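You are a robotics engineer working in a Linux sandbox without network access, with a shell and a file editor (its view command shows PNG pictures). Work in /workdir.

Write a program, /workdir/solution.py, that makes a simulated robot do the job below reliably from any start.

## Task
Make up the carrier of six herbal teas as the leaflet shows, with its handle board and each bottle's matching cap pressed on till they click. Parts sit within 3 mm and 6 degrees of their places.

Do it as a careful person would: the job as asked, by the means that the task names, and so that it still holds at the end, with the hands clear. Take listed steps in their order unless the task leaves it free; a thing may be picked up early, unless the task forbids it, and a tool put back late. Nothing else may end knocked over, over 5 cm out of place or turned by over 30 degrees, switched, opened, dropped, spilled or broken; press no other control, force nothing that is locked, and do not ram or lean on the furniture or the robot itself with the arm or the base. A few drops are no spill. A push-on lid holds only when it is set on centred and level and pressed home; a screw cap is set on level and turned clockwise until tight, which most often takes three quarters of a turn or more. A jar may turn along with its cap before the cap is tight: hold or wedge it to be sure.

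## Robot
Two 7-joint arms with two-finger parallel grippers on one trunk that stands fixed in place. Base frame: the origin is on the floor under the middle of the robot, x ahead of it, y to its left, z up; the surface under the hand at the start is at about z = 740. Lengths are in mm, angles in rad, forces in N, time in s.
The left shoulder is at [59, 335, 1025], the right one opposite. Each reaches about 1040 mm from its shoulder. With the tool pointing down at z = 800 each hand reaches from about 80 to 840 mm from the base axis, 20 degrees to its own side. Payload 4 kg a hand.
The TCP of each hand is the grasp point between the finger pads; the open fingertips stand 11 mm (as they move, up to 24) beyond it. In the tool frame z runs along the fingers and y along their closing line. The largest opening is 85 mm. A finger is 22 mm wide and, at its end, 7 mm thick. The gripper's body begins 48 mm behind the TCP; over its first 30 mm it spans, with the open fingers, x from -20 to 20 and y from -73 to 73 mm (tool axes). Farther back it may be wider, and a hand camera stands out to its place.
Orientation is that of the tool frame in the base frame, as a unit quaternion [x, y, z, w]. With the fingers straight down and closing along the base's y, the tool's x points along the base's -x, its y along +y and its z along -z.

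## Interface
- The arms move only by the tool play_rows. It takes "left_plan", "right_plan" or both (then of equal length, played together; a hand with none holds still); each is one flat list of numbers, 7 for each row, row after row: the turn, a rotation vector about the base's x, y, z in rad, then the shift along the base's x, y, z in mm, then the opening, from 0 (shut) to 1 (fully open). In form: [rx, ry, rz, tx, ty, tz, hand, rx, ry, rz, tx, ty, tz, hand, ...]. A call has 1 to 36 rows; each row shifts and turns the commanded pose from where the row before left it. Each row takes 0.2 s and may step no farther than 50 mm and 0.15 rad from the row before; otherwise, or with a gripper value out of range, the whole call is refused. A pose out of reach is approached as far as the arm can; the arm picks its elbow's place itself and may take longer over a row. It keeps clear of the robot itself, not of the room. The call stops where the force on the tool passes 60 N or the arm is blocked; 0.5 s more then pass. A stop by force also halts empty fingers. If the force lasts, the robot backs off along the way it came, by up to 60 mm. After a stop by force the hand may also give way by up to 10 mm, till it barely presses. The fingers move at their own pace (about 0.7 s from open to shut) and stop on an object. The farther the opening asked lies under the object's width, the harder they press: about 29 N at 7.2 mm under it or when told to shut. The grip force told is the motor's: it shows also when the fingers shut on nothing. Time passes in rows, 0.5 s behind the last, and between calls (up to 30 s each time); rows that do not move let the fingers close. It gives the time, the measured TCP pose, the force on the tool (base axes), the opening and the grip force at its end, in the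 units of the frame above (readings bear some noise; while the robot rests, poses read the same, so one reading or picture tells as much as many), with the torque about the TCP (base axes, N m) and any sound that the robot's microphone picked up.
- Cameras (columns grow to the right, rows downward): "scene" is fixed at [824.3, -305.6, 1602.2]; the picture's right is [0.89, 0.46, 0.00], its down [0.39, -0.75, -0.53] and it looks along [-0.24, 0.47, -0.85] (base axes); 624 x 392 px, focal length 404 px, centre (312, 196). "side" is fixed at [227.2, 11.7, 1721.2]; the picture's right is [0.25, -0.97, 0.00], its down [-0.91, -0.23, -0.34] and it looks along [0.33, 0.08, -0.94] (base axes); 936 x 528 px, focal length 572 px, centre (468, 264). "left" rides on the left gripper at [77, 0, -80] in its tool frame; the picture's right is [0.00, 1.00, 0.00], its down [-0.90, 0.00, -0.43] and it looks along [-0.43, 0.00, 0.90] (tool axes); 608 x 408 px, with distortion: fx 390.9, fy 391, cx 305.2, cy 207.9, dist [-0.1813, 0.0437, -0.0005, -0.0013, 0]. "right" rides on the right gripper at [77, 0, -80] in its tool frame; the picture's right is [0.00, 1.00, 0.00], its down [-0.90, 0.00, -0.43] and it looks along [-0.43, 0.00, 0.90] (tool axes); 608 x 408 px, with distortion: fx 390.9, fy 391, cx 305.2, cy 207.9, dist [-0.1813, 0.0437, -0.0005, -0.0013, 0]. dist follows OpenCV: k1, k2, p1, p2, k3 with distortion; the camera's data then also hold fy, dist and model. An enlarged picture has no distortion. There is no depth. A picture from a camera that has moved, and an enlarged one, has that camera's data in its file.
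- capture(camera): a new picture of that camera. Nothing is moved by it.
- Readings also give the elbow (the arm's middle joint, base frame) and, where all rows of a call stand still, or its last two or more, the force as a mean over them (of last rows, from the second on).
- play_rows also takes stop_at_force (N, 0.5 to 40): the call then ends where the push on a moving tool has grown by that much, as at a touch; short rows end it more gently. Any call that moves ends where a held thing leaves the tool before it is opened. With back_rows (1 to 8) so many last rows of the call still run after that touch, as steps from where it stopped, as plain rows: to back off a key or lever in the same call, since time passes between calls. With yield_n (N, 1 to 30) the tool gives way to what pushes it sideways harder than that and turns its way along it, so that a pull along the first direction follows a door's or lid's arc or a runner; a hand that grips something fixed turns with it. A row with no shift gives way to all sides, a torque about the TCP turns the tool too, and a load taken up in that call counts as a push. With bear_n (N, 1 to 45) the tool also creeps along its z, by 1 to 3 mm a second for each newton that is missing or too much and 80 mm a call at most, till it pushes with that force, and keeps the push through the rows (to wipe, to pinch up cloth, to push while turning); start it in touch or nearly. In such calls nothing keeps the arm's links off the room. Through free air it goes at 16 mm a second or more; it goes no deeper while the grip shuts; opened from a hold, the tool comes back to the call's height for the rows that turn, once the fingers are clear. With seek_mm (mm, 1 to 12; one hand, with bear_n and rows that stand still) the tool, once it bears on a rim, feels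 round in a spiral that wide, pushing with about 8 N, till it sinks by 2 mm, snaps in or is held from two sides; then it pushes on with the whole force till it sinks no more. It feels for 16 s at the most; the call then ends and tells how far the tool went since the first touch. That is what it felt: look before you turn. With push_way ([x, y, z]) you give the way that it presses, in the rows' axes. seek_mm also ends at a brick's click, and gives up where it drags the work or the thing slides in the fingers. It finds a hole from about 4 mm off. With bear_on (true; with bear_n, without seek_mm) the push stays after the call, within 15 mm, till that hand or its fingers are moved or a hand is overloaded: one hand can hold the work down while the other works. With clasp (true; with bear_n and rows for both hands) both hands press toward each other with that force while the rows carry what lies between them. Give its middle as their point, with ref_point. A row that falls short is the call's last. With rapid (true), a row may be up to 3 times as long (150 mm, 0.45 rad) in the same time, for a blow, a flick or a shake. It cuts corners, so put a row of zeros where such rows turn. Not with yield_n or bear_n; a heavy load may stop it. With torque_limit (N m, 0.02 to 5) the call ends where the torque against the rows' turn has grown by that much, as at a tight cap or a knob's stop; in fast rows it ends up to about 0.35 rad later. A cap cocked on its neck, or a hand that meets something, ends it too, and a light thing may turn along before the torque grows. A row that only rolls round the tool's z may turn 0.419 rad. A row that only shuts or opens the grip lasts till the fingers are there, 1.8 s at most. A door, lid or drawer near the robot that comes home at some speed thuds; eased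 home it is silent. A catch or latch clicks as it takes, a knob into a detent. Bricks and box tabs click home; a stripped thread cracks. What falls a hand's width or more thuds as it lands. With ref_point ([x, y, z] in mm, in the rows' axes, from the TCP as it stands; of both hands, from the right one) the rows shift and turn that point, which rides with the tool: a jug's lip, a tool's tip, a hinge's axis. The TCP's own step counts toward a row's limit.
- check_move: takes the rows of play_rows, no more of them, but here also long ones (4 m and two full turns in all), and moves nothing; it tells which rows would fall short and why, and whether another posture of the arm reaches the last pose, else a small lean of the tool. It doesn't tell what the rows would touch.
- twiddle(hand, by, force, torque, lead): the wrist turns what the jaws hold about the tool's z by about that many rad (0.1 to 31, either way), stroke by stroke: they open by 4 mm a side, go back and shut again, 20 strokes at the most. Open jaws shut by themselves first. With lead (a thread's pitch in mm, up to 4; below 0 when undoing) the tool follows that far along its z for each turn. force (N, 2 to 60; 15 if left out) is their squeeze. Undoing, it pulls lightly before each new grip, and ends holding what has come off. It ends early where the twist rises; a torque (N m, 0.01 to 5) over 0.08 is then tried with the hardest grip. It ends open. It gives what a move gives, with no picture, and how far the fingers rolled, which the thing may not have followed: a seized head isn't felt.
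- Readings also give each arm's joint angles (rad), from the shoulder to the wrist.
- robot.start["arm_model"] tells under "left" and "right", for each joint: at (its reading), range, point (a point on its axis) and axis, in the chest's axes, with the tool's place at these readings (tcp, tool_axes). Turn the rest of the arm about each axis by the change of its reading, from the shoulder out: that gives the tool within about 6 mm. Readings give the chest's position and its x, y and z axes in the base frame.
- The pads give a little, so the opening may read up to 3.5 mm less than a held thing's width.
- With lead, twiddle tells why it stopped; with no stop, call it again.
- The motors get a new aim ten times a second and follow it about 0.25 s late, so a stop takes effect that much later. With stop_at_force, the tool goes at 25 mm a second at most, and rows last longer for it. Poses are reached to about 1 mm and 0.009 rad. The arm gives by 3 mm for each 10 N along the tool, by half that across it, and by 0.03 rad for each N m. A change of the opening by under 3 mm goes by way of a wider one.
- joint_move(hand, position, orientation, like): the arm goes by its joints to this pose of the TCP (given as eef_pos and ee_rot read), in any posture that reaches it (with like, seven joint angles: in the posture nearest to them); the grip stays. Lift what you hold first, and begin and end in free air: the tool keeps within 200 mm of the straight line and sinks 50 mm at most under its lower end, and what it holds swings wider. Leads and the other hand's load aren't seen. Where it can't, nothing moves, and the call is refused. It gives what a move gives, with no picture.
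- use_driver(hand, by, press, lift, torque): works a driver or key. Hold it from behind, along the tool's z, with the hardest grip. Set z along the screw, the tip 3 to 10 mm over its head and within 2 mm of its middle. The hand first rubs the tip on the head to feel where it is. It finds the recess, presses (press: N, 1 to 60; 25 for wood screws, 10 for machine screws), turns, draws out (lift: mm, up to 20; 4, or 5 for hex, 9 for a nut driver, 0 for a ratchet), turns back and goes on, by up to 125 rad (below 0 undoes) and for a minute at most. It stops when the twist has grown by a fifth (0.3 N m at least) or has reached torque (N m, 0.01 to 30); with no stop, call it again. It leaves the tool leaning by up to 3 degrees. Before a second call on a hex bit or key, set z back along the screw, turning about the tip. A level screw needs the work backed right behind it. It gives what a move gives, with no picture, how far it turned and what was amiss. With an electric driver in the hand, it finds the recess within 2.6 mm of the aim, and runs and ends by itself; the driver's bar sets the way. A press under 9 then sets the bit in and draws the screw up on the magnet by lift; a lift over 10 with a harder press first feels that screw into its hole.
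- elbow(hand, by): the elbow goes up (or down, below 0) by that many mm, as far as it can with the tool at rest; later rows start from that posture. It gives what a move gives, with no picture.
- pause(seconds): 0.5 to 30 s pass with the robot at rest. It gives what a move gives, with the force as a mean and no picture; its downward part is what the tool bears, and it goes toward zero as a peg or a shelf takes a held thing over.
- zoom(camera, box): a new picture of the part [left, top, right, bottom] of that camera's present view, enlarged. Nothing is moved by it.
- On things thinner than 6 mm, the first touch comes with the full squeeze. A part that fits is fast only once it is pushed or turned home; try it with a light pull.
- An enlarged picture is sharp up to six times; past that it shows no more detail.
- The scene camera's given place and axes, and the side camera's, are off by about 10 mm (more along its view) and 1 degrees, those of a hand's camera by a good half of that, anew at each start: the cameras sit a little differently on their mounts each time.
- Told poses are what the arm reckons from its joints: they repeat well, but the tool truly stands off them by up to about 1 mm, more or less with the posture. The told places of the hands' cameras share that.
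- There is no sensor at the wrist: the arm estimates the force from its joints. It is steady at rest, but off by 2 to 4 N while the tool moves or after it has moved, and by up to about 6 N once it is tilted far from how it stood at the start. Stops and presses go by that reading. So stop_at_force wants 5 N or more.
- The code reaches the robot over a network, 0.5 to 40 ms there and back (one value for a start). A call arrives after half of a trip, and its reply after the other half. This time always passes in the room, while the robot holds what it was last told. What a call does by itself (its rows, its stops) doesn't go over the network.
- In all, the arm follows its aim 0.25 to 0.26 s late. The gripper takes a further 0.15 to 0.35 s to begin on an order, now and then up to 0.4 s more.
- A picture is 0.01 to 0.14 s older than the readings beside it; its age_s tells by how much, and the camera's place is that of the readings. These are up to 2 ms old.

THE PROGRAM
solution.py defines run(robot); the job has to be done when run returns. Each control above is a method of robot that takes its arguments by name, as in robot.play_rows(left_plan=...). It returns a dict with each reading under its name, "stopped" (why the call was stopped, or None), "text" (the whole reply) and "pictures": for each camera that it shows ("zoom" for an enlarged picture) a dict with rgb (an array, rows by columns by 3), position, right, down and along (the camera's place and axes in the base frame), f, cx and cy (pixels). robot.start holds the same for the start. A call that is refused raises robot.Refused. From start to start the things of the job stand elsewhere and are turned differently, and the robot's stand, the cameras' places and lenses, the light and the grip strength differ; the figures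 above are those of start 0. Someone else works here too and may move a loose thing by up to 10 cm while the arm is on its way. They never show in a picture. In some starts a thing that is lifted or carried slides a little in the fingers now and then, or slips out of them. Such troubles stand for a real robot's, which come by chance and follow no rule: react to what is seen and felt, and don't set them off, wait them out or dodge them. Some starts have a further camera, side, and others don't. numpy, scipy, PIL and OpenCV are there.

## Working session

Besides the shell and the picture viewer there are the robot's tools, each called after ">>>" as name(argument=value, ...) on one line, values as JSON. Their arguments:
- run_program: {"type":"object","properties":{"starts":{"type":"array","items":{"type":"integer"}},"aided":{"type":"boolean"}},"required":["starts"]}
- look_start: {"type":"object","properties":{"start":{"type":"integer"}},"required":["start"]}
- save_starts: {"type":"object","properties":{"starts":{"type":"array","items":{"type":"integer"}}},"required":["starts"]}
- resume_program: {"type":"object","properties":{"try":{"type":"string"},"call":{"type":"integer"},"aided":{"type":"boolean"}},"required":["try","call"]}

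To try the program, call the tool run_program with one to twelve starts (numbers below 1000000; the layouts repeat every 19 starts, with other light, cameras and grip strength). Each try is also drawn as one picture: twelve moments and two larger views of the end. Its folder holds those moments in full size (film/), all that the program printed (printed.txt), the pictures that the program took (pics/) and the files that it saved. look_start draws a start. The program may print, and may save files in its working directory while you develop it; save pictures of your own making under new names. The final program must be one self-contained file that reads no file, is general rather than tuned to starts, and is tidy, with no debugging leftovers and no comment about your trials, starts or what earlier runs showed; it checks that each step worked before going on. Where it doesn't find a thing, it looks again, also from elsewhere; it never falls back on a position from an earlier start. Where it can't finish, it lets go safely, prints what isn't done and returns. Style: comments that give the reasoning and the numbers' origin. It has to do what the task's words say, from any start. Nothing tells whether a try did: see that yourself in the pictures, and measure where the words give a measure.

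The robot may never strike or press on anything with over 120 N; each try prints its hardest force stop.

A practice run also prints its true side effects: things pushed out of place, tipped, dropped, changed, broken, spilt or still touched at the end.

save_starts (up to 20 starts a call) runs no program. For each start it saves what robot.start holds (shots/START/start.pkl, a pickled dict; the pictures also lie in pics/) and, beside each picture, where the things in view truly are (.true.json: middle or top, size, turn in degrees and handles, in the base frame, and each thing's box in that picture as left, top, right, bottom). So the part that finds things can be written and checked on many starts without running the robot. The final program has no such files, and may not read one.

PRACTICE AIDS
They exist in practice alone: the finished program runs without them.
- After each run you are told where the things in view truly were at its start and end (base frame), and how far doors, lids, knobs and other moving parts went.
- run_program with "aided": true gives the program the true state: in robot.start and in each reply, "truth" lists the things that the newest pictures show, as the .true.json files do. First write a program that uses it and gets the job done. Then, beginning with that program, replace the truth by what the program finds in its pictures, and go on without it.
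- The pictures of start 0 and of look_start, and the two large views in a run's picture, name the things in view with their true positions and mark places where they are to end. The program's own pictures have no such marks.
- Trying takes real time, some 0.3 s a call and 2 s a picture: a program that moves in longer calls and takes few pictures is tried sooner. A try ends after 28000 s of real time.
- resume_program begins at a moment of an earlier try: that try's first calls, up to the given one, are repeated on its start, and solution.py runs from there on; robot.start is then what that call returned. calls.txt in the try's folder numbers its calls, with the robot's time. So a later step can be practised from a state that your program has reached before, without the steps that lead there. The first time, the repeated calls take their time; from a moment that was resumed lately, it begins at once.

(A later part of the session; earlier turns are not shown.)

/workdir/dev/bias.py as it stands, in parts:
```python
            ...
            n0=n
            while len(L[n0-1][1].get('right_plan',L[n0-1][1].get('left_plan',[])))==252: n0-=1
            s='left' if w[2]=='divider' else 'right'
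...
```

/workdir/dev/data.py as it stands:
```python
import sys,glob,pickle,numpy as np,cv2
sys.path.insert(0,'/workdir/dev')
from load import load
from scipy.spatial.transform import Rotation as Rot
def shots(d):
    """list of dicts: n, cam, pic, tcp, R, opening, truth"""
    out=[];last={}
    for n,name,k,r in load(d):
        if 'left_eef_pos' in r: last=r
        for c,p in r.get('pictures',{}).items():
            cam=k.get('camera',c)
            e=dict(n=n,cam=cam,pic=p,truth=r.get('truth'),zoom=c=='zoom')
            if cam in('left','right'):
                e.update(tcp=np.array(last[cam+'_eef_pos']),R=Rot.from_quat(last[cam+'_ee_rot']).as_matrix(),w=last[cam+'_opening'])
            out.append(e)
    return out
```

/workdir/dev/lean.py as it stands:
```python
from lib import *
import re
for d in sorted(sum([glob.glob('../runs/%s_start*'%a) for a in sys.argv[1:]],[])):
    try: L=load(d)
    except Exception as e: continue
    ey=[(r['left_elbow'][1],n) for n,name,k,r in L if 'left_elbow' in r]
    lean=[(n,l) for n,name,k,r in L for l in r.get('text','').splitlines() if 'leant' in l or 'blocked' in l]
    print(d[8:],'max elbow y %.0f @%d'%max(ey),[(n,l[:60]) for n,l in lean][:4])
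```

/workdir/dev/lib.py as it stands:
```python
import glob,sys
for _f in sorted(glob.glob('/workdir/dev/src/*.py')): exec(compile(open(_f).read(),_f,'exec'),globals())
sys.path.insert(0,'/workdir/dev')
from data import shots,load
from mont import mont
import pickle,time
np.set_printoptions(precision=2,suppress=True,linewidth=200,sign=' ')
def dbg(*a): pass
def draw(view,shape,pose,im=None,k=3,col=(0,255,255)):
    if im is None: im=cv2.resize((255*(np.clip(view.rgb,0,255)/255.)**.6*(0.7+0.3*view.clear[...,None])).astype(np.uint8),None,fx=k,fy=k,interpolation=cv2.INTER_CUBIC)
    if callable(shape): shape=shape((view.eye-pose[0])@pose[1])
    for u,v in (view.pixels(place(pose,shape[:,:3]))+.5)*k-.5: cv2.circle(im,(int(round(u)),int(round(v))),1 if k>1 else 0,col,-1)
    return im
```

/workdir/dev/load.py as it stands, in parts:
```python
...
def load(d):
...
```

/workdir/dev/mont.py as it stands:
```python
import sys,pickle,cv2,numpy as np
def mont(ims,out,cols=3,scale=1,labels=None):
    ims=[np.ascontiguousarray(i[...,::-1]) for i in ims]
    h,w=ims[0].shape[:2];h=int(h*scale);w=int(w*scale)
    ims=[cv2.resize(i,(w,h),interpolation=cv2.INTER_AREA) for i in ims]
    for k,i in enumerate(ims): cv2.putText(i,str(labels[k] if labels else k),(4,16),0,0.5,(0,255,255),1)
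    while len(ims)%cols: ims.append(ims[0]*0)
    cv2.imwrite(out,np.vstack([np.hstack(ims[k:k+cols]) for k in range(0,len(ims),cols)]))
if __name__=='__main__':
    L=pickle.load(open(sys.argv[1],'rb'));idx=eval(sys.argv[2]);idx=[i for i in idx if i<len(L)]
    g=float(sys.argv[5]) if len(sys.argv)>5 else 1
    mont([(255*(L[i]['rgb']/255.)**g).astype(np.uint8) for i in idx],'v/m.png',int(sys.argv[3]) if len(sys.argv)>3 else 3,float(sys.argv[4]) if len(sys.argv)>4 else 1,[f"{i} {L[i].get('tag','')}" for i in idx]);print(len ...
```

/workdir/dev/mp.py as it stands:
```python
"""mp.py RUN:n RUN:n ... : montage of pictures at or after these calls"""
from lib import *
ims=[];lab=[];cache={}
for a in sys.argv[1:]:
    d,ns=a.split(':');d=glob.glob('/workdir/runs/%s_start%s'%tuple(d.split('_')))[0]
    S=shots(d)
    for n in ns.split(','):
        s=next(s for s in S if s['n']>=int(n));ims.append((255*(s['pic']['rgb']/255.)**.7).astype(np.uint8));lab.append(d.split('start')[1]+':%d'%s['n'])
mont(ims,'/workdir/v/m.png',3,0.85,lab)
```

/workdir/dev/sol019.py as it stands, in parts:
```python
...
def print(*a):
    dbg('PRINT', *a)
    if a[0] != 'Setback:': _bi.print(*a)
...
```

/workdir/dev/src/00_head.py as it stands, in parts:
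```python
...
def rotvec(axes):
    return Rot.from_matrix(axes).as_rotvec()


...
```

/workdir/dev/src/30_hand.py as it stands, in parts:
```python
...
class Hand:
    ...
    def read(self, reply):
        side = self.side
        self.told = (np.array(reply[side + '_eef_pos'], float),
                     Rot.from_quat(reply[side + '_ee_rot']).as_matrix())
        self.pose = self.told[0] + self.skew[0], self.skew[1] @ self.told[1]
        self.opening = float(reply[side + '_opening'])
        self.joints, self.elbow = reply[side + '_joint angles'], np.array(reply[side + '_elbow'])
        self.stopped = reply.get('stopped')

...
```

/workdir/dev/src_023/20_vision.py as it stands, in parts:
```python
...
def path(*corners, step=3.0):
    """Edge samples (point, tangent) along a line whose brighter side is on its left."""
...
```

>>> run_program(starts=[96,102,1,7,20,26,39,45], aided=true)

```text
start 96: the program ran to its end; ended at 204 s after 123 calls; force stops 0; side effects: none; picture: runs/029_start96/film.png
truly, at the start (base frame, mm): wooden bottle carrier middle [700.0, 107.0, 771.0], turned -82.0 degrees; short divider middle [749.0, -35.0, 777.0], turned 0.0 degrees; short divider middle [749.0, -75.0, 777.0], turned 0.0 degrees; yellow tea bottle middle [548.0, 186.0, 802.0], turned -64.0 degrees; yellow tea bottle middle [721.0, 387.0, 802.0], turned 47.0 degrees; red tea bottle middle [752.0, 296.0, 802.0], turned 30.0 degrees; red tea bottle middle [617.0, 420.0, 802.0], turned 1.0 degrees; green tea bottle middle [664.0, 280.0, 802.0], turned 4.0 degrees; green tea bottle middle [461.0, 271.0, 802.0], turned -7.0 degrees; handle board middle [749.0, -115.0, 829.0], turned 0.0 degrees; yellow bottle cap middle [577.0, 47.0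, 747.0], turned 78.0 degrees; yellow bottle cap middle [503.0, -189.0, 747.0], turned 97.0 degrees; red bottle cap middle [526.0, -113.0, 747.0], turned 79.0 degrees; red bottle cap middle [404.0, 82.0, 747.0], turned 116.0 degrees; green bottle cap middle [667.0, -163.0, 747.0], turned 61.0 degrees; green bottle cap middle [492.0, -13.0, 747.0], turned 80.0 degrees
truly, at the end (base frame, mm): wooden bottle carrier middle [700.0, 107.0, 771.0], turned -82.0 degrees; short divider middle [696.0, 137.0, 781.0], turned 8.0 degrees; short divider middle [704.0, 78.0, 781.0], turned 8.0 degrees; yellow tea bottle middle [548.0, 186.0, 802.0], turned -64.0 degrees; yellow tea bottle middle [721.0, 387.0, 802.0], turned 47.0 degrees; red tea bottle middle [752.0, 296.0, 802.0], turned 30.0 degrees; red tea bottle middle [617.0, 420.0, 802.0], turned 1.0 degrees; green tea bottle middle [664.0, 280.0, 802.0], turned 4.0 degrees; green tea bottle middle [461.0, 271.0, 802.0], turned -7.0 degrees; handle board middle [700.0, 107.0, 833.0], turned -83.0 degrees; yellow bottle cap middle [577.0, 47.0, 747.0], turned 78.0 degrees; yellow bottle cap middle [503.0, -189.0, 747.0], turned 97.0 degrees; red bottle cap middle [526.0, -113.0, 747.0], turned 79.0 degrees; red bottle cap middle [404.0, 82.0, 747.0], turned 116.0 degrees; green bottle cap middle [667.0, -163.0, 747.0], turned 61.0 degrees; green bottle cap middle [492.0, -13.0, 747.0], turned 80.0 degrees
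handle in

start 102: the program ran to its end; ended at 358 s after 256 calls; force stops 0; side effects: none; picture: runs/029_start102/film.png
truly, at the start (base frame, mm): wooden bottle carrier middle [697.0, 129.0, 771.0], turned -83.0 degrees; short divider middle [749.0, -35.0, 777.0], turned 0.0 degrees; short divider middle [749.0, -75.0, 777.0], turned 0.0 degrees; yellow tea bottle middle [437.0, 212.0, 802.0], turned -59.0 degrees; yellow tea bottle middle [736.0, 391.0, 802.0], turned 37.0 degrees; red tea bottle middle [715.0, 304.0, 802.0], turned 41.0 degrees; red tea bottle middle [628.0, 424.0, 802.0], turned 4.0 degrees; green tea bottle middle [571.0, 285.0, 802.0], turned 15.0 degrees; green tea bottle middle [450.0, 358.0, 802.0], turned 11.0 degrees; handle board middle [749.0, -115.0, 829.0], turned 0.0 degrees; yellow bottle cap middle [495.0, 55.0, 747.0], turned 127.0 degrees; yellow bottle cap middle [479.0, -158.0, 747.0], turned 103.0 degrees; red bottle cap middle [407.0, -6.0, 747.0], turned 113.0 degrees; red bottle cap middle [501.0, -42.0, 747.0], turned 78.0 degrees; green bottle cap middle [591.0, -202.0, 747.0], turned 128.0 degrees; green bottle cap middle [591.0, -96.0, 747.0], turned 55.0 degrees
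truly, at the end (base frame, mm): wooden bottle carrier middle [697.0, 129.0, 771.0], turned -83.0 degrees; short divider middle [693.0, 159.0, 781.0], turned 7.0 degrees; short divider middle [701.0, 100.0, 781.0], turned 7.0 degrees; yellow tea bottle middle [437.0, 212.0, 802.0], turned -59.0 degrees; yellow tea bottle middle [736.0, 391.0, 802.0], turned 37.0 degrees; red tea bottle middle [715.0, 304.0, 802.0], turned 41.0 degrees; red tea bottle middle [628.0, 424.0, 802.0], turned 4.0 degrees; green tea bottle middle [571.0, 285.0, 802.0], turned 15.0 degrees; green tea bottle middle [450.0, 358.0, 802.0], turned 11.0 degrees; handle board middle [697.0, 129.0, 833.0], turned -83.0 degrees; yellow bottle cap middle [495.0, 55.0, 747.0], turned 127.0 degrees; yellow bottle cap middle [479.0, -158.0, 747.0], turned 103.0 degrees; red bottle cap middle [407.0, -6.0, 747.0], turned 113.0 degrees; red bottle cap middle [501.0, -42.0, 747.0], turned 78.0 degrees; green bottle cap middle [591.0, -202.0, 747.0], turned 128.0 degrees; green bottle cap middle [591.0, -96.0, 747.0], turned 55.0 degrees
handle in

start 1: the program ran to its end; ended at 194 s after 122 calls; force stops 0; side effects: none; picture: runs/029_start1/film.png
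truly, at the start (base frame, mm): wooden bottle carrier middle [700.0, 107.0, 771.0], turned -82.0 degrees; short divider middle [749.0, -35.0, 777.0], turned 0.0 degrees; short divider middle [749.0, -75.0, 777.0], turned 0.0 degrees; yellow tea bottle middle [548.0, 186.0, 802.0], turned -64.0 degrees; yellow tea bottle middle [721.0, 387.0, 802.0], turned 47.0 degrees; red tea bottle middle [752.0, 296.0, 802.0], turned 30.0 degrees; red tea bottle middle [617.0, 420.0, 802.0], turned 1.0 degrees; green tea bottle middle [664.0, 280.0, 802.0], turned 4.0 degrees; green tea bottle middle [461.0, 271.0, 802.0], turned -7.0 degrees; handle board middle [749.0, -115.0, 829.0], turned 0.0 degrees; yellow bottle cap middle [577.0, 47.0, 747.0], turned 78.0 degrees; yellow bottle cap middle [503.0, -189.0, 747.0], turned 97.0 degrees; red bottle cap middle [526.0, -113.0, 747.0], turned 79.0 degrees; red bottle cap middle [404.0, 82.0, 747.0], turned 116.0 degrees; green bottle cap middle [667.0, -163.0, 747.0], turned 61.0 degrees; green bottle cap middle [492.0, -13.0, 747.0], turned 80.0 degrees
truly, at the end (base frame, mm): wooden bottle carrier middle [701.0, 108.0, 771.0], turned -82.0 degrees; short divider middle [697.0, 137.0, 781.0], turned 8.0 degrees; short divider middle [705.0, 78.0, 781.0], turned 8.0 degrees; yellow tea bottle middle [548.0, 186.0, 802.0], turned -64.0 degrees; yellow tea bottle middle [721.0, 387.0, 802.0], turned 47.0 degrees; red tea bottle middle [752.0, 296.0, 802.0], turned 30.0 degrees; red tea bottle middle [617.0, 420.0, 802.0], turned 1.0 degrees; green tea bottle middle [664.0, 280.0, 802.0], turned 4.0 degrees; green tea bottle middle [461.0, 271.0, 802.0], turned -7.0 degrees; handle board middle [701.0, 108.0, 833.0],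 turned -82.0 degrees; yellow bottle cap middle [577.0, 47.0, 747.0], turned 78.0 degrees; yellow bottle cap middle [503.0, -189.0, 747.0], turned 97.0 degrees; red bottle cap middle [526.0, -113.0, 747.0], turned 79.0 degrees; red bottle cap middle [404.0, 82.0, 747.0], turned 116.0 degrees; green bottle cap middle [667.0, -163.0, 747.0], turned 61.0 degrees; green bottle cap middle [492.0, -13.0, 747.0], turned 80.0 degrees
handle in

start 7: the program ran to its end; ended at 236 s after 151 calls; force stops 0; side effects: none; picture: runs/029_start7/film.png
truly, at the start (base frame, mm): wooden bottle carrier middle [697.0, 129.0, 771.0], turned -83.0 degrees; short divider middle [749.0, -35.0, 777.0], turned 0.0 degrees; short divider middle [749.0, -75.0, 777.0], turned 0.0 degrees; yellow tea bottle middle [437.0, 212.0, 802.0], turned -59.0 degrees; yellow tea bottle middle [736.0, 391.0, 802.0], turned 37.0 degrees; red tea bottle middle [715.0, 305.0, 802.0], turned 41.0 degrees; red tea bottle middle [628.0, 425.0, 802.0], turned 4.0 degrees; green tea bottle middle [571.0, 285.0, 802.0], turned 15.0 degrees; green tea bottle middle [450.0, 358.0, 802.0], turned 11.0 degrees; handle board middle [749.0, -115.0, 829.0], turned 0.0 degrees; yellow bottle cap middle [495.0, 55.0, 747.0], turned 127.0 degrees; yellow bottle cap middle [480.0, -158.0, 747.0], turned 103.0 degrees; red bottle cap middle [407.0, -6.0, 747.0], turned 113.0 degrees; red bottle cap middle [501.0, -42.0, 747.0], turned 78.0 degrees; green bottle cap middle [591.0, -202.0, 747.0], turned 128.0 degrees; green bottle cap middle [591.0, -96.0, 747.0], turned 55.0 degrees
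truly, at the end (base frame, mm): wooden bottle carrier middle [697.0, 129.0, 771.0], turned -83.0 degrees; short divider middle [693.0, 159.0, 781.0], turned 7.0 degrees; short divider middle [701.0, 100.0, 781.0], turned 7.0 degrees; yellow tea bottle middle [437.0, 212.0, 802.0], turned -59.0 degrees; yellow tea bottle middle [736.0, 391.0, 802.0], turned 37.0 degrees; red tea bottle middle [715.0, 305.0, 802.0], turned 41.0 degrees; red tea bottle middle [628.0, 425.0, 802.0], turned 4.0 degrees; green tea bottle middle [571.0, 285.0, 802.0], turned 15.0 degrees; green tea bottle middle [450.0, 358.0, 802.0], turned 11.0 degrees; handle board middle [697.0, 129.0, 833.0], turned -83.0 degrees; yellow bottle cap middle [495.0, 55.0, 747.0], turned 127.0 degrees; yellow bottle cap middle [480.0, -158.0, 747.0], turned 103.0 degrees; red bottle cap middle [407.0, -6.0, 747.0], turned 113.0 degrees; red bottle cap middle [501.0, -42.0, 747.0], turned 78.0 degrees; green bottle cap middle [591.0, -202.0, 747.0], turned 128.0 degrees; green bottle cap middle [591.0, -96.0, 747.0], turned 55.0 degrees
handle in

start 20: the program ran to its end; ended at 2138 s after 1103 calls; force stops 0; side effects: none; picture: runs/029_start20/film.png
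truly, at the start (base frame, mm): wooden bottle carrier middle [700.0, 107.0, 771.0], turned -82.0 degrees; short divider middle [749.0, -35.0, 777.0], turned 0.0 degrees; short divider middle [749.0, -75.0, 777.0], turned 0.0 degrees; yellow tea bottle middle [548.0, 186.0, 802.0], turned -64.0 degrees; yellow tea bottle middle [721.0, 387.0, 802.0], turned 47.0 degrees; red tea bottle middle [752.0, 296.0, 802.0], turned 30.0 degrees; red tea bottle middle [617.0, 420.0, 802.0], turned 1.0 degrees; green tea bottle middle [664.0, 280.0, 802.0], turned 4.0 degrees; green tea bottle middle [461.0, 271.0, 802.0], turned -7.0 degrees; handle board middle [749.0, -115.0, 829.0], turned 0.0 degrees; yellow bottle cap middle [577.0, 47.0, 747.0], turned 78.0 degrees; yellow bottle cap middle [503.0, -189.0, 747.0], turned 97.0 degrees; red bottle cap middle [526.0, -113.0, 747.0], turned 79.0 degrees; red bottle cap middle [404.0, 82.0, 747.0], turned 116.0 degrees; green bottle cap middle [667.0, -163.0, 747.0], turned 61.0 degrees; green bottle cap middle [492.0, -13.0, 747.0], turned 80.0 degrees
truly, at the end (base frame, mm): wooden bottle carrier middle [700.0, 107.0, 771.0], turned -82.0 degrees; short divider middle [696.0, 137.0, 781.0], turned 8.0 degrees; short divider middle [704.0, 77.0, 781.0], turned 8.0 degrees; yellow tea bottle middle [548.0, 186.0, 802.0], turned -64.0 degrees; yellow tea bottle middle [721.0, 387.0, 802.0], turned 47.0 degrees; red tea bottle middle [752.0, 296.0, 802.0], turned 30.0 degrees; red tea bottle middle [617.0, 420.0, 802.0], turned 1.0 degrees; green tea bottle middle [664.0, 280.0, 802.0], turned 4.0 degrees; green tea bottle middle [461.0, 271.0, 802.0], turned -7.0 degrees; handle board middle [700.0, 107.0, 833.0],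 turned 98.0 degrees; yellow bottle cap middle [577.0, 47.0, 747.0], turned 78.0 degrees; yellow bottle cap middle [503.0, -190.0, 747.0], turned 97.0 degrees; red bottle cap middle [527.0, -113.0, 747.0], turned 79.0 degrees; red bottle cap middle [405.0, 82.0, 747.0], turned 115.0 degrees; green bottle cap middle [628.0, -140.0, 747.0], turned 57.0 degrees; green bottle cap middle [492.0, -13.0, 747.0], turned 80.0 degrees
handle in

start 26: the program ran to its end; ended at 176 s after 109 calls; force stops 0; side effects: none; picture: runs/029_start26/film.png
truly, at the start (base frame, mm): wooden bottle carrier middle [697.0, 129.0, 771.0], turned -83.0 degrees; short divider middle [749.0, -35.0, 777.0], turned 0.0 degrees; short divider middle [749.0, -75.0, 777.0], turned 0.0 degrees; yellow tea bottle middle [437.0, 212.0, 802.0], turned -59.0 degrees; yellow tea bottle middle [736.0, 391.0, 802.0], turned 37.0 degrees; red tea bottle middle [715.0, 305.0, 802.0], turned 41.0 degrees; red tea bottle middle [628.0, 425.0, 802.0], turned 4.0 degrees; green tea bottle middle [571.0, 285.0, 802.0], turned 15.0 degrees; green tea bottle middle [450.0, 358.0, 802.0], turned 11.0 degrees; handle board middle [749.0, -115.0, 829.0], turned 0.0 degrees; yellow bottle cap middle [495.0, 55.0, 747.0], turned 127.0 degrees; yellow bottle cap middle [480.0, -158.0, 747.0], turned 103.0 degrees; red bottle cap middle [407.0, -6.0, 747.0], turned 113.0 degrees; red bottle cap middle [501.0, -42.0, 747.0], turned 78.0 degrees; green bottle cap middle [591.0, -202.0, 747.0], turned 128.0 degrees; green bottle cap middle [591.0, -96.0, 747.0], turned 55.0 degrees
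truly, at the end (base frame, mm): wooden bottle carrier middle [697.0, 130.0, 771.0], turned -83.0 degrees; short divider middle [693.0, 160.0, 781.0], turned 7.0 degrees; short divider middle [701.0, 100.0, 781.0], turned 8.0 degrees; yellow tea bottle middle [437.0, 212.0, 802.0], turned -59.0 degrees; yellow tea bottle middle [736.0, 391.0, 802.0], turned 37.0 degrees; red tea bottle middle [715.0, 305.0, 802.0], turned 41.0 degrees; red tea bottle middle [628.0, 425.0, 802.0], turned 4.0 degrees; green tea bottle middle [571.0, 285.0, 802.0], turned 15.0 degrees; green tea bottle middle [450.0, 358.0, 802.0], turned 11.0 degrees; handle board middle [697.0, 130.0, 833.0], turned -82.0 degrees; yellow bottle cap middle [495.0, 55.0, 747.0], turned 127.0 degrees; yellow bottle cap middle [480.0, -158.0, 747.0], turned 103.0 degrees; red bottle cap middle [407.0, -6.0, 747.0], turned 113.0 degrees; red bottle cap middle [501.0, -42.0, 747.0], turned 78.0 degrees; green bottle cap middle [591.0, -202.0, 747.0], turned 128.0 degrees; green bottle cap middle [591.0, -96.0, 747.0], turned 55.0 degrees
handle in

start 39: the program ran to its end; ended at 170 s after 103 calls; force stops 0; side effects: none; picture: runs/029_start39/film.png
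truly, at the start (base frame, mm): wooden bottle carrier middle [700.0, 107.0, 771.0], turned -82.0 degrees; short divider middle [749.0, -35.0, 777.0], turned 0.0 degrees; short divider middle [749.0, -75.0, 777.0], turned 0.0 degrees; yellow tea bottle middle [548.0, 185.0, 802.0], turned -64.0 degrees; yellow tea bottle middle [721.0, 387.0, 802.0], turned 47.0 degrees; red tea bottle middle [752.0, 296.0, 802.0], turned 30.0 degrees; red tea bottle middle [617.0, 420.0, 802.0], turned 1.0 degrees; green tea bottle middle [665.0, 280.0, 802.0], turned 4.0 degrees; green tea bottle middle [461.0, 270.0, 802.0], turned -7.0 degrees; handle board middle [749.0, -115.0, 829.0], turned 0.0 degrees; yellow bottle cap middle [577.0, 47.0, 747.0], turned 78.0 degrees; yellow bottle cap middle [503.0, -189.0, 747.0], turned 97.0 degrees; red bottle cap middle [526.0, -113.0, 747.0], turned 79.0 degrees; red bottle cap middle [404.0, 81.0, 747.0], turned 116.0 degrees; green bottle cap middle [666.0, -164.0, 747.0], turned 61.0 degrees; green bottle cap middle [492.0, -13.0, 747.0], turned 80.0 degrees
truly, at the end (base frame, mm): wooden bottle carrier middle [700.0, 107.0, 771.0], turned -82.0 degrees; short divider middle [696.0, 137.0, 781.0], turned 8.0 degrees; short divider middle [704.0, 78.0, 781.0], turned 8.0 degrees; yellow tea bottle middle [548.0, 185.0, 802.0], turned -64.0 degrees; yellow tea bottle middle [721.0, 387.0, 802.0], turned 47.0 degrees; red tea bottle middle [752.0, 296.0, 802.0], turned 30.0 degrees; red tea bottle middle [617.0, 420.0, 802.0], turned 1.0 degrees; green tea bottle middle [665.0, 280.0, 802.0], turned 4.0 degrees; green tea bottle middle [461.0, 270.0, 802.0], turned -7.0 degrees; handle board middle [700.0, 107.0, 833.0],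 turned -82.0 degrees; yellow bottle cap middle [577.0, 47.0, 747.0], turned 78.0 degrees; yellow bottle cap middle [503.0, -189.0, 747.0], turned 97.0 degrees; red bottle cap middle [526.0, -113.0, 747.0], turned 79.0 degrees; red bottle cap middle [404.0, 81.0, 747.0], turned 116.0 degrees; green bottle cap middle [666.0, -164.0, 747.0], turned 61.0 degrees; green bottle cap middle [492.0, -13.0, 747.0], turned 80.0 degrees
handle in

start 45: the program ran to its end; ended at 188 s after 118 calls; force stops 0; side effects: none; picture: runs/029_start45/film.png
truly, at the start (base frame, mm): wooden bottle carrier middle [697.0, 129.0, 771.0], turned -83.0 degrees; short divider middle [749.0, -35.0, 777.0], turned 0.0 degrees; short divider middle [749.0, -75.0, 777.0], turned 0.0 degrees; yellow tea bottle middle [437.0, 212.0, 802.0], turned -59.0 degrees; yellow tea bottle middle [736.0, 391.0, 802.0], turned 37.0 degrees; red tea bottle middle [715.0, 304.0, 802.0], turned 41.0 degrees; red tea bottle middle [628.0, 424.0, 802.0], turned 4.0 degrees; green tea bottle middle [571.0, 285.0, 802.0], turned 15.0 degrees; green tea bottle middle [450.0, 358.0, 802.0], turned 11.0 degrees; handle board middle [749.0, -115.0, 829.0], turned 0.0 degrees; yellow bottle cap middle [495.0, 55.0, 747.0], turned 127.0 degrees; yellow bottle cap middle [479.0, -158.0, 747.0], turned 103.0 degrees; red bottle cap middle [407.0, -6.0, 747.0], turned 113.0 degrees; red bottle cap middle [501.0, -42.0, 747.0], turned 78.0 degrees; green bottle cap middle [591.0, -202.0, 747.0], turned 128.0 degrees; green bottle cap middle [591.0, -96.0, 747.0], turned 55.0 degrees
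truly, at the end (base frame, mm): wooden bottle carrier middle [697.0, 129.0, 771.0], turned -83.0 degrees; short divider middle [694.0, 159.0, 781.0], turned 7.0 degrees; short divider middle [702.0, 99.0, 781.0], turned 7.0 degrees; yellow tea bottle middle [437.0, 212.0, 802.0], turned -59.0 degrees; yellow tea bottle middle [736.0, 391.0, 802.0], turned 37.0 degrees; red tea bottle middle [715.0, 304.0, 802.0], turned 41.0 degrees; red tea bottle middle [628.0, 424.0, 802.0], turned 4.0 degrees; green tea bottle middle [571.0, 285.0, 802.0], turned 15.0 degrees; green tea bottle middle [450.0, 358.0, 802.0], turned 11.0 degrees; handle board middle [697.0, 129.0, 833.0], turned -83.0 degrees; yellow bottle cap middle [495.0, 55.0, 747.0], turned 127.0 degrees; yellow bottle cap middle [479.0, -158.0, 747.0], turned 103.0 degrees; red bottle cap middle [407.0, -6.0, 747.0], turned 113.0 degrees; red bottle cap middle [501.0, -42.0, 747.0], turned 78.0 degrees; green bottle cap middle [591.0, -202.0, 747.0], turned 128.0 degrees; green bottle cap middle [591.0, -96.0, 747.0], turned 55.0 degrees
handle in
```

```bash
cd /workdir/runs && for s in 96 102 1 7 26 39 45; do echo "== $s"; grep -E "Setback|set_down|stood|lowered|pressed|FOUND|RESCUE|POSTURE|line_up|review|elbow" 029_start$s/log.txt | cut -c1-90 | tr '\n' '|' | sed 's/False stopped in row/F/g; s/(left hand)[^|]*//g'; echo; done; echo == 20;  grep -E "Setback|set_down|stood|take|lowered|pressed|FOUND|RESCUE|POSTURE|DRAW|elbow HALT" 029_start20/log.txt | cut -c1-130; cd ../dev; python lean.py 029
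```

```text
== 96
[25] elbow  [ 257.2  228.  1383. ] [0.504, 0.546, 0.428, 1.319, -0.164, 0.77, -0.11]|[48] lowered 2.9 F 36 |[49] pressed 2.7 False |[63] elbow  [ 204.  -230.2 1406.9] [0.642, 0.424, 0.401, 1.984, 0.445, 0.105, -0.752]|[79] lowered -0.9 F 36 |[87] stood 14.1|[90] stood 14.1|[93] stood -0.1|[107] elbow HALT [ 353.   370.1 1325. ] [-0.112, 0.787, -0.757, 1.272, 0.251, 0.616, 0.422|[109] elbow HALT [ 363.   389.9 1311. ] [-0.176, 0.831, -0.571, 1.091, -0.251, 0.993, 1.23|[118] lowered 1.1 True stopped in row 6 |
== 102
[36] lowered -1.0 False |[42] elbow  [ 270.  -177.1 1355.9] [0.653, 0.66, 0.401, 1.428, 0.049, 0.445, -0.447]|[51] elbow  [ 206.1 -229.9 1407.1] [0.634, 0.428, 0.394, 1.986, 0.487, 0.099, -0.796]|[67] lowered -0.3 F 36 |[75] stood 14.2|[78] stood 14.1|[81] stood 0.2|[95] elbow HALT [ 345.1  364.1 1332. ] [-0.094, 0.761, -0.724, 1.302, 0.262, 0.583, 0.37]|[97] elbow HALT [ 356.1  393.8 1316.9] [-0.194, 0.81, -0.487, 1.105, -0.358, 1.04, 1.365]|[99] elbow  [ 365.1  390.9 1308.2] [-0.178, 0.838, -0.38, 1.011, -0.436, 1.206, 1.52]|[102] elbow  [ 366.1  388.  1308.1] [-0.169, 0.84, -0.365, 1.007, -0.449, 1.208, 1.525]|[107] lowered 52.5 F 20 |[113] review handle 0.56 [0. 0. 0.] [ 0. -0.  0.]|[116] line_up 0.51 1.00 [-0.92  0.25  0.84] [-0.    0.25  0.  ]|[118] lowered 52.2 F 20 |[124] review handle 0.57 [0. 0. 0.] [ 0.  0. -0.]|[127] line_up 0.53 1.00 [-0.26  0.33  0.81] [-0.    0.11 -0.  ]|[129] lowered 52.4 F 20 |[135] review handle 0.55 [0. 0. 0.] [-0. -0.  0.]|[138] line_up 0.55 1.00 [0.26 0.37 0.62] [-0.   -0.02 -0.  ]|[140] lowered 52.3 F 20 |[146] review handle 0.55 [0. 0. 0.] [ 0.  0. -0.]|[149] line_up 0.51 1.00 [-0.56  0.5   0.46] [-0.    0.08 -0.  ]|[151] lowered 52.8 F 20 |[157] review handle 0.57 [0. 0. 0.] [ 0. -0.  0.]|[160] line_up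 0.45 1.00 [-0.44  0.07 -5.48] [0.   0.17 0.  ]|[162] lowered 52.1 F 20 |[168] review handle 0.56 [0. 0. 0.] [ 0.  0. -0.]|[171] line_up 0.51 1.00 [-0.55  0.26  0.06] [0.   0.22 0.  ]|[173] lowered 52.0 F 21 |[179] review handle 0.54 [0. 0. 0.] [-0. -0. -0.]|[182] line_up 0.41 1.00 [-4.95 -0.3  -5.93] [ 0.    1.26 -0.  ]|[184] lowered 50.9 F 21 |[190] review handle 0.55 [0. 0. 0.] [ 0. -0.  0.]|[190] PRINT Setback: the handle does not go in|[193] set_down handle [ 615. -155.  740.] -15.000000000000002|[194] elbow  [ 144.    42.2 1320.9] [1.312, 0.78, 0.848, 1.285, -0.332, 0.641, -0.349]|[198] stood -0.3|[207] elbow  [ 234.1  279.1 1405.1] [0.316, 0.438, 0.431, 1.424, -0.251, 0.895, 0.154]|[210] elbow  [ 238.   173.9 1373. ] [0.745, 0.59, 0.49, 1.187, -0.126, 1.016, -0.34]|[225] elbow  [ 261.9  117.  1326. ] [0.833, 0.764, 0.501, 0.939, -0.068, 1.011, -0.522]|[233] elbow  [ 200.3   87.9 1338.9] [1.065, 0.721, 0.351, 1.311, 0.274, 0.569, -0.803]|[242] elbow HALT [ 322.   376.  1351.1] [-0.148, 0.695, -0.728, 1.426, 0.04, 0.578, 0.649]|[251] lowered 1.2 True stopped in row 5 |
== 1
[5] elbow  [ 218.   330.1 1415. ] [0.038, 0.391, -0.457, 1.471, 0.098, 1.281, 1.082]|[30] elbow  [ 292.   168.9 1336.9] [0.63, 0.73, 0.412, 1.415, -0.108, 0.648, -0.421]|[38] lowered -0.7 False |[52] elbow  [ 205.9 -231.  1407.1] [0.63, 0.428, 0.384, 1.979, 0.503, 0.112, -0.812]|[68] lowered -0.6 F 36 |[76] stood 14.3|[79] stood 14.3|[82] stood 14.2|[85] stood 14.4|[88] stood 14.4|[91] stood 0.1|[106] elbow HALT [ 349.9  363.9 1327.9] [-0.094, 0.775, -0.726, 1.269, 0.222, 0.623, 0.44]|[108] elbow  [ 373.1  393.9 1298.9] [-0.182, 0.867, -0.511, 0.984, -0.309, 1.169, 1.401]|[111] elbow  [ 370.   376.  1305.2] [-0.127, 0.846, -0.372, 0.986, -0.429, 1.194, 1.463]|[117] lowered 0.6 True stopped in row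 5 |
== 7
[5] elbow  [ 214.1  327.  1415.9] [0.058, 0.38, -0.426, 1.478, 0.082, 1.272, 1.093]|[37] lowered -1.2 F 3 |[51] elbow  [ 205.  -228.1 1406.9] [0.648, 0.428, 0.407, 1.984, 0.469, 0.103, -0.784]|[67] lowered -0.8 F 36 |[75] stood 14.0|[78] stood 14.1|[81] stood 14.0|[84] stood 14.0|[87] stood 13.7|[90] stood 14.1|[93] stood 14.0|[96] stood 13.9|[99] stood 14.0|[102] stood 14.3|[103] PRINT Setback: the handle does not go back into the rack|[106] set_down handle [ 750. -170.  740.] 0.0|[110] stood 0.0|[137] elbow HALT [ 347.1  361.  1331.1] [-0.086, 0.766, -0.696, 1.292, 0.14, 0.581, 0.511]|[146] lowered 0.1 True stopped in row 5 |
== 26
[35] lowered 0.8 F 36 |[49] elbow  [ 203.  -224.  1406.2] [0.67, 0.431, 0.44, 1.988, 0.337, 0.091, -0.651]|[65] lowered 0.4 F 36 |[73] stood 13.9|[76] stood 14.1|[79] stood 0.1|[93] elbow HALT [ 344.   376.  1330.9] [-0.136, 0.764, -0.735, 1.307, 0.187, 0.599, 0.496]|[95] elbow HALT [ 363.9  393.1 1309.1] [-0.187, 0.836, -0.415, 1.026, -0.41, 1.176, 1.478]|[104] lowered -0.3 True stopped in row 6 |
== 39
[36] lowered -0.9 False |[50] elbow  [ 204.1 -225.1 1406. ] [0.663, 0.431, 0.433, 1.99, 0.375, 0.093, -0.689]|[66] lowered 0.5 F 36 |[74] stood 0.2|[88] elbow HALT [ 352.   374.  1324.1] [-0.126, 0.789, -0.787, 1.29, 0.309, 0.599, 0.377]|[90] elbow  [ 370.1  370.  1307.2] [-0.11, 0.84, -0.316, 0.99, -0.487, 1.203, 1.501]|[98] lowered -0.6 True stopped in row 6 |
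== 45
[35] lowered -0.7 F 36 |[49] elbow  [ 202.  -226.8 1407.1] [0.663, 0.422, 0.419, 1.983, 0.48, 0.115, -0.805]|[65] lowered -0.5 F 36 |[73] stood 13.9|[76] stood 13.8|[79] stood 13.8|[82] stood 14.0|[85] stood 14.0|[88] stood -0.1|[102] elbow HALT [ 345.1  370.1 1330.9] [-0.113, 0.764, -0.754, 1.307, 0.295, 0.585, 0.337|[104] elbow HALT [ 348.   385.9 1327. ] [-0.173, 0.778, -0.532, 1.175, -0.291, 0.901, 1.18|[112] lowered 4.9 F 36 |[113] pressed 3.7 True |
== 20
[5] elbow HALT [ 244.8  425.9 1390. ] [-0.445, 0.529, -0.738, 1.421, 0.358, 1.328, 2.831]
[22] take divider [748.91 -35.6  743.96] cost 9.4 yaw 0 put 8 tilt 25
[38] lowered -1.0 False stopped in row 36 (left hand): the force on the to
[43] take handle [ 748.68 -115.16  745.12] cost 3.0 yaw -0 put -0 tilt 40
[53] take divider [748.81 -75.53 744.44] cost 3.3 yaw -0 put 8 tilt 25
[69] lowered -1.7 False stopped in row 3 (left hand): the force on the too
[77] stood 14.0
[80] stood 13.9
[83] stood 0.0
[88] take handle [ 749.66 -115.4   743.91] cost 3.8 yaw 0 put -82 tilt 40
[97] PRINT Setback: the handle has slipped out
[99] PRINT Setback: the arm fell short
[150] FOUND handle 0.74 [815.75 -98.82 761.55] tilt 90
[150] DRAW right handle [815.75 -98.82 764.21] [-45. -15.   0.] 30
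[197] FOUND handle 0.74 [ 800.41 -110.48  761.25] tilt 90
[197] DRAW right handle [ 800.41 -110.48  763.9 ] [-135.  -60.    0.] 30
[257] FOUND handle 0.74 [ 789.27 -129.22  760.51] tilt 79
[257] DRAW right handle [ 789.27 -129.22  766.48] [  0. -45.   0.] 5
[306] FOUND handle 0.78 [ 793.29 -170.26  755.58] tilt 90
[306] DRAW right handle [ 793.29 -170.26  760.78] [-135.   15.    0.] 30
[364] FOUND handle 0.76 [ 789.78 -170.59  755.8 ] tilt 90
[364] DRAW right handle [ 789.78 -170.59  760.92] [-135.   15.    0.] 30
[425] FOUND handle 0.80 [ 786.83 -170.95  759.27] tilt 79
[425] DRAW right handle [ 786.83 -170.95  765.47] [15. 30.  0.] 7
[472] FOUND handle 0.79 [ 800.59 -157.23  757.68] tilt 90
[472] DRAW right handle [ 800.59 -157.23  763.17] [-135.  -15.    0.] 30
[530] FOUND handle 0.76 [ 787.51 -158.69  759.19] tilt 80
[530] DRAW right handle [ 787.51 -158.69  765.12] [  0. -30.   0.] 10
[580] FOUND handle 0.75 [ 791.61 -179.96  754.56] tilt 90
[580] DRAW right handle [ 791.61 -179.96  759.59] [-135.   15.    0.] 30
[638] FOUND handle 0.78 [ 780.03 -187.54  753.81] tilt 89
[638] DRAW right handle [ 780.03 -187.54  758.6 ] [-105.   15.    0.] 27
[698] FOUND handle 0.78 [ 779.56 -188.11  753.07] tilt 89
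[698] DRAW right handle [ 779.56 -188.11  757.68] [-90. -15.   0.] 8
[758] FOUND handle 0.78 [ 777.98 -190.45  753.34] tilt 89
[758] DRAW right handle [ 777.98 -190.45  758.07] [-75.   0.   0.] 16
[805] FOUND handle 0.83 [ 771.65 -197.04  752.88] tilt 89
[805] RESCUE right [-22.    0.  160.5] 19 tilt 42 handover
[829] set_down handle [420. -35. 740.] -119.99999999999999
[833] stood 2.6
[936] FOUND handle 0.71 [349.06   8.89 750.02] tilt 89
[936] RESCUE left [ 22.    0.  160.5] 19 tilt 30 handover
[959] set_down handle [ 420. -110.  740.] 29.999999999999996
[963] stood 0.9
[1021] FOUND handle 0.68 [ 454.67 -185.22  755.14] tilt 85
[1021] RESCUE right [ 11.    0.  160.5] 19 tilt 6 handover
[1044] set_down handle [435.  -5. 740.] 75.0
[1049] stood -0.5
[1075] take handle [433.69  -6.11 741.56] cost 4.6 yaw 74 put -82 tilt 40
[1085] elbow HALT [ 238.1  346.1 1406. ] [-0.056, 0.447, -0.583, 1.772, 0.412, 0.307, -0.164]
[1087] elbow HALT [ 270.2  387.  1385.1] [-0.232, 0.552, -0.716, 1.66, 0.101, 0.407, 0.419]
[1098] lowered 2.8 True stopped in row 4 (left hand): the force on the too
029_start1 max elbow y 394 @108 []
029_start102 max elbow y 394 @97 []
029_start20 max elbow y 426 @5 [(310, 'stopped in row 27 (right hand): the arm was blocked (hand on')]
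029_start26 max elbow y 393 @95 []
029_start39 max elbow y 387 @3 []
029_start45 max elbow y 386 @104 []
029_start7 max elbow y 393 @3 []
029_start96 max elbow y 390 @109 []
```

```bash
cd /workdir/dev && cat > /tmp/t4.py <<'EOF'
import sys;sys.path.insert(0,'/workdir/dev')
from lib import *
import re
for d in sorted(glob.glob('../runs/028_start*')+glob.glob('../runs/029_start*')):
    log=open(d+'/log.txt').read().splitlines();L=load(d)
    ev=[(int(l[1:l.index(']')]),l[l.index(']')+2:]) for l in log if l.startswith('[') and ']' in l and l[1].isdigit()]
    for i,(n,t) in enumerate(ev):
        if t.startswith('stood'):
            k,r=L[n][2],L[n][3];s='left' if 'left_plan' in k else 'right'
            prev=[x for x in ev[:i] if x[1].startswith(('set_down','take'))][-1][1]
            def lean(r): return np.degrees(Rot.from_quat(r[s+'_ee_rot']).as_matrix()[2,1])
            if prev.startswith('set_down'):
                nxt=next((x[1][:24] for x in ev[i:] if x[1].startswith(('FOUND','settle handle','PRINT Setback: the handle is not'))),'')
                y=Rot.from_quat(r[s+'_ee_rot']).as_matrix()[:,1]
                print(d[8:],n,s[0],t,prev[15:45],'lean',['%.2f'%lean(L[m][3]) for m in range(n-1,n+4) if s+'_ee_rot' in L[m][3]],'lat',['%.1f'%((np.array(L[m][3][s+'_eef_pos'])-r[s+'_eef_pos'])@y) for m in range(n-1,n+4) if s+'_ee_rot' in L[m][3]],nxt)
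            else:
                # put back: foot offset against the grip
                g=max(m for m,name,kk,rr in L[:n] if name=='capture' and kk.get('camera')=='right')-1
                def foot(r):
                    R=Rot.from_quat(r['right_ee_rot']).as_matrix();return np.array(r['right_eef_pos']),R
                p0,R0=foot(L[g][3]);rel=R0.T@np.array([6,0,-168.])
                f=lambda r:(foot(r)[0]+foot(r)[1]@rel-(p0+R0@rel))[1]
                yw=np.degrees(rotvec(foot(r)[1]@R0.T))
                print('   ',d[8:],n,t,'foot y before %.2f after %.2f'%(f(L[n-1][3]),f(r)),'rot',yw.round(2))
EOF
python /tmp/t4.py; python mp.py 029_102:104,111,112,114,115,125
```

```text
028_start1 51 l stood 0.5  [ 630. -200.  740.] -29.99999 lean ['0.07', '0.01', '0.11', '0.11', '0.11'] lat ['-0.5', '0.0', '0.0', '0.0', '0.0'] settle handle [-0.58  0.
028_start1 90 l stood -1.4  [435.  25. 740.] 15.000000000 lean ['-0.29', '-0.25', '-0.25', '-0.25', '-0.25'] lat ['-0.2', '0.0', '-0.5', '-0.5', '-0.5'] FOUND handle 0.71 [456.4
028_start1 180 l stood 0.6  [ 570. -125.  740.] -75.0 lean ['0.09', '0.13', '0.07', '0.10', '0.10'] lat ['-0.3', '0.0', '0.5', '0.5', '0.5'] settle handle [-0.02  0.
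028_start102 51 l stood -0.6  [ 720. -200.  740.] -15.00000 lean ['0.16', '0.27', '0.16', '0.16', '0.16'] lat ['-0.3', '0.0', '0.1', '0.0', '0.0'] settle handle [-0.65 -0.
028_start102 91 l stood -1.4  [ 615. -155.  740.] -15.00000 lean ['0.39', '0.38', '0.38', '0.38', '0.38'] lat ['-0.5', '0.0', '-0.0', '-0.0', '0.0'] settle handle [-1.14  0.
028_start102 139 l stood -1.9  [450. -95. 740.] 0.0 lean ['0.07', '0.11', '0.11', '0.11', '0.11'] lat ['-0.2', '0.0', '0.0', '0.0', '0.0'] settle handle [-0.48 -0.
028_start20 51 l stood 2.4  [ 630. -200.  740.] -29.99999 lean ['0.06', '0.20', '0.20', '0.20', '0.20'] lat ['-0.2', '0.0', '-0.1', '-0.1', '-0.1'] settle handle [-0.69  0.
028_start20 92 l stood 1.4  [420. -35. 740.] -119.9999999 lean ['-0.01', '-0.01', '0.14', '-0.01', '-0.01'] lat ['0.7', '0.0', '-0.1', '-0.1', '-0.1'] FOUND handle 0.75 [364.2
028_start20 193 l stood -0.9  [ 420. -110.  740.] -150.0 lean ['0.15', '0.15', '0.15', '0.15', '0.15'] lat ['0.5', '0.0', '1.5', '1.5', '1.4'] settle handle [-0.81 -0.
028_start20 236 l stood 3.2  [420. -20. 740.] -135.0 lean ['-0.06', '0.02', '0.02', '0.02', '0.02'] lat ['0.4', '0.0', '0.0', '0.3', '0.3'] FOUND handle 0.73 [365. 
028_start20 339 l stood -0.9  [450. -80. 740.] -165.0 lean ['-0.29', '-0.30', '-0.22', '-0.22', '-0.22'] lat ['-0.5', '0.0', '-0.5', '-0.5', '-0.5'] FOUND handle 0.70 [ 460.
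028_start20 435 l stood 4.9  [420.  -5. 740.] -135.0 lean ['-0.26', '-0.12', '-0.18', '-0.18', '-0.18'] lat ['0.2', '0.0', '-0.0', '-0.0', '-0.0'] settle handle [-0.47 -0.
028_start26 53 l stood -0.1  [ 720. -200.  740.] -15.00000 lean ['-0.26', '-0.35', '-0.26', '-0.26', '-0.26'] lat ['-1.0', '0.0', '-0.2', '-0.3', '-0.3'] PRINT Setback: the handl
028_start26 200 l stood 3.1  [450. -80. 740.] -15.00000000 lean ['0.25', '0.14', '0.14', '0.10', '0.10'] lat ['0.5', '0.0', '0.4', '1.0', '1.0'] settle handle [-1.12 -0.
028_start39 52 l stood 0.2  [ 630. -200.  740.] -29.99999 lean ['0.02', '0.02', '0.02', '0.02', '0.02'] lat ['-0.3', '0.0', '0.0', '0.0', '0.0'] settle handle [-0.29  0.
028_start39 92 l stood -0.5  [435.  25. 740.] 15.000000000 lean ['-0.02', '0.02', '-0.09', '-0.09', '-0.09'] lat ['-0.4', '0.0', '0.0', '0.0', '0.0'] FOUND handle 0.68 [401.3
028_start39 253 r stood 1.3  [ 450. -140.  740.] 89.999999 lean ['0.26', '0.18', '0.18', '0.18', '0.18'] lat ['-0.3', '0.0', '0.0', '0.0', '0.0'] FOUND handle 0.66 [ 539.
028_start39 341 l stood 2.2  [435. -50. 740.] 89.999999999 lean ['-0.15', '0.10', '0.10', '0.07', '0.07'] lat ['-0.8', '0.0', '0.0', '0.0', '0.0'] settle handle [-0.01  0.
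028_start45 51 l stood 1.0  [ 720. -200.  740.] -15.00000 lean ['0.16', '0.14', '0.14', '0.16', '0.14'] lat ['-0.2', '0.0', '0.0', '-0.0', '-0.0'] settle handle [ 0.31 -0.
028_start45 91 l stood 0.1  [ 615. -155.  740.] -15.00000 lean ['0.14', '0.21', '0.11', '0.11', '0.11'] lat ['-0.4', '0.0', '0.0', '-0.1', '-0.0'] settle handle [-0.9   0.
028_start45 140 l stood 7.1  [450. -95. 740.] 0.0 lean ['0.00', '0.00', '0.00', '0.00', '0.00'] lat ['0.2', '0.0', '0.0', '0.0', '0.0'] FOUND handle 0.61 [451.2
028_start45 313 r stood 1.3  [ 435. -185.  740.] -45.00000 lean ['0.09', '-0.04', '-0.04', '-0.04', '-0.04'] lat ['0.5', '0.0', '0.1', '-0.4', '-0.4'] settle handle [ 0.76 -0.
028_start7 51 l stood -0.7  [ 720. -200.  740.] -15.00000 lean ['-0.25', '-0.27', '-0.27', '-0.27', '-0.27'] lat ['-0.6', '0.0', '0.0', '0.0', '0.0'] PRINT Setback: the handl
028_start7 149 l stood 0.6  [435. -80. 740.] 165.0 lean ['0.03', '0.04', '0.04', '0.04', '0.04'] lat ['-0.2', '0.0', '-0.1', '-0.2', '-0.2'] settle handle [-0.17 -0.
028_start7 189 l stood -1.6  [ 615. -155.  740.] -15.00000 lean ['-0.09', '-0.08', '-0.08', '-0.08', '-0.08'] lat ['-0.3', '0.0', '0.0', '0.0', '0.0'] settle handle [-0.71  0.
028_start7 236 l stood -1.5  [450. -95. 740.] 0.0 lean ['0.11', '0.22', '0.18', '0.18', '0.22'] lat ['-0.1', '0.0', '0.0', '0.0', '0.0'] settle handle [-0.3  -0.
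028_start96 67 l stood 2.6  [ 630. -200.  740.] -29.99999 lean ['0.29', '0.33', '0.33', '0.33', '0.33'] lat ['0.2', '0.0', '0.0', '0.0', '0.0'] settle handle [0.09 0.54
028_start96 106 l stood 2.3  [435.  25. 740.] 15.000000000 lean ['0.07', '0.04', '0.04', '0.04', '0.04'] lat ['0.0', '0.0', '-0.1', '-0.1', '-0.1'] settle handle [ 0.28 -0.
    029_start1 76 stood 14.3 foot y before 0.22 after 0.20 rot [ 0.04 -0.11 -0.11]
    029_start1 79 stood 14.3 foot y before 0.50 after 1.80 rot [ 0.   -0.36  0.  ]
    029_start1 82 stood 14.2 foot y before -1.16 after -0.96 rot [-0.32 -0.22 -0.12]
    029_start1 85 stood 14.4 foot y before 0.40 after 0.82 rot [ 0.11 -0.22  0.04]
    029_start1 88 stood 14.4 foot y before 2.32 after 2.22 rot [ 0.11 -0.22  0.04]
    029_start1 91 stood 0.1 foot y before -0.98 after -0.48 rot [ 0.15 -0.47 -0.07]
    029_start102 75 stood 14.2 foot y before -0.20 after 0.70 rot [ 0.04 -0.15 -0.11]
    029_start102 78 stood 14.1 foot y before 0.40 after 1.10 rot [ 0.   -0.15 -0.  ]
    029_start102 81 stood 0.2 foot y before -0.40 after -0.90 rot [ 0.   -0.15 -0.  ]
029_start102 198 l stood -0.3  [ 615. -155.  740.] -15.00000 lean ['-0.66', '-0.74', '-0.74', '-0.74', '-0.74'] lat ['-0.8', '0.0', '-0.0', '0.3', '0.3'] settle handle [-0.41  0.
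    029_start20 77 stood 14.0 foot y before -0.40 after 0.70 rot [ 0.   -0.25  0.  ]
    029_start20 80 stood 13.9 foot y before 0.70 after 1.00 rot [ 0.   -0.25  0.  ]
    029_start20 83 stood 0.0 foot y before -0.40 after -0.52 rot [-0.11 -0.25 -0.04]
029_start20 833 l stood 2.6  [420. -35. 740.] -119.9999999 lean ['-0.18', '-0.17', '-0.08', '-0.08', '-0.08'] lat ['0.6', '0.0', '0.1', '-0.3', '-0.3'] FOUND handle 0.71 [349.0
029_start20 963 r stood 0.9  [ 420. -110.  740.] 29.999999 lean ['0.11', '0.03', '0.03', '0.03', '0.03'] lat ['-0.1', '0.0', '0.0', '0.2', '0.2'] FOUND handle 0.68 [ 454.
029_start20 1049 l stood -0.5  [435.  -5. 740.] 75.0 lean ['-0.18', '-0.15', '-0.12', '-0.12', '-0.12'] lat ['0.1', '0.0', '-0.8', '-0.9', '-0.9'] settle handle [-0.18 -0.
    029_start26 73 stood 13.9 foot y before -0.32 after 0.28 rot [-0.07 -0.   -0.15]
    029_start26 76 stood 14.1 foot y before 0.18 after 1.00 rot [ 0.04 -0.11 -0.11]
    029_start26 79 stood 0.1 foot y before -1.41 after -0.11 rot [-0.03 -0.11 -0.25]
    029_start39 74 stood 0.2 foot y before -0.30 after 0.60 rot [ 0.   -0.11  0.  ]
    029_start45 73 stood 13.9 foot y before 0.41 after 0.90 rot [ 0.08 -0.15 -0.22]
    029_start45 76 stood 13.8 foot y before 0.81 after 1.60 rot [ 0.08 -0.15 -0.22]
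    029_start45 79 stood 13.8 foot y before -0.59 after 0.40 rot [ 0.08 -0.15 -0.22]
    029_start45 82 stood 14.0 foot y before 0.53 after 0.60 rot [ 0.08 -0.15 -0.22]
    029_start45 85 stood 14.0 foot y before 1.11 after 2.11 rot [ 0.03 -0.15  0.25]
    029_start45 88 stood -0.1 foot y before -1.19 after -0.49 rot [-0.01 -0.15  0.36]
    029_start7 75 stood 14.0 foot y before 0.82 after 1.12 rot [ 0.11 -0.15  0.04]
    029_start7 78 stood 14.1 foot y before 0.92 after 1.50 rot [-0.   -0.15  0.  ]
    029_start7 81 stood 14.0 foot y before -0.58 after 0.42 rot [ 0.11 -0.15  0.04]
    029_start7 84 stood 14.0 foot y before 0.42 after 0.92 rot [ 0.11 -0.15  0.04]
    029_start7 87 stood 13.7 foot y before 2.52 after 2.12 rot [ 0.11 -0.25  0.04]
    029_start7 90 stood 14.1 foot y before -0.48 after -0.48 rot [ 0.15 -0.25 -0.07]
    029_start7 93 stood 14.0 foot y before 0.62 after 1.20 rot [ 0.04 -0.25 -0.11]
    029_start7 96 stood 13.9 foot y before 0.22 after 0.82 rot [ 0.15 -0.25 -0.07]
    029_start7 99 stood 14.0 foot y before 2.12 after 2.06 rot [-0.22 -0.36 -0.08]
    029_start7 102 stood 14.3 foot y before -2.84 after -1.86 rot [-0.32  0.11 -0.12]
029_start7 110 r stood 0.0  [ 750. -170.  740.] 0.0 lean ['0.32', '0.25', '0.25', '0.25', '0.25'] lat ['0.6', '0.0', '0.1', '-0.5', '-0.5'] settle handle [-0.68 -0.
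    029_start96 87 stood 14.1 foot y before -0.40 after -0.12 rot [-0.07 -0.   -0.15]
    029_start96 90 stood 14.1 foot y before 0.30 after 0.58 rot [-0.07 -0.   -0.15]
    029_start96 93 stood -0.1 foot y before -0.60 after 0.10 rot [ 0.  0.  0.]
```

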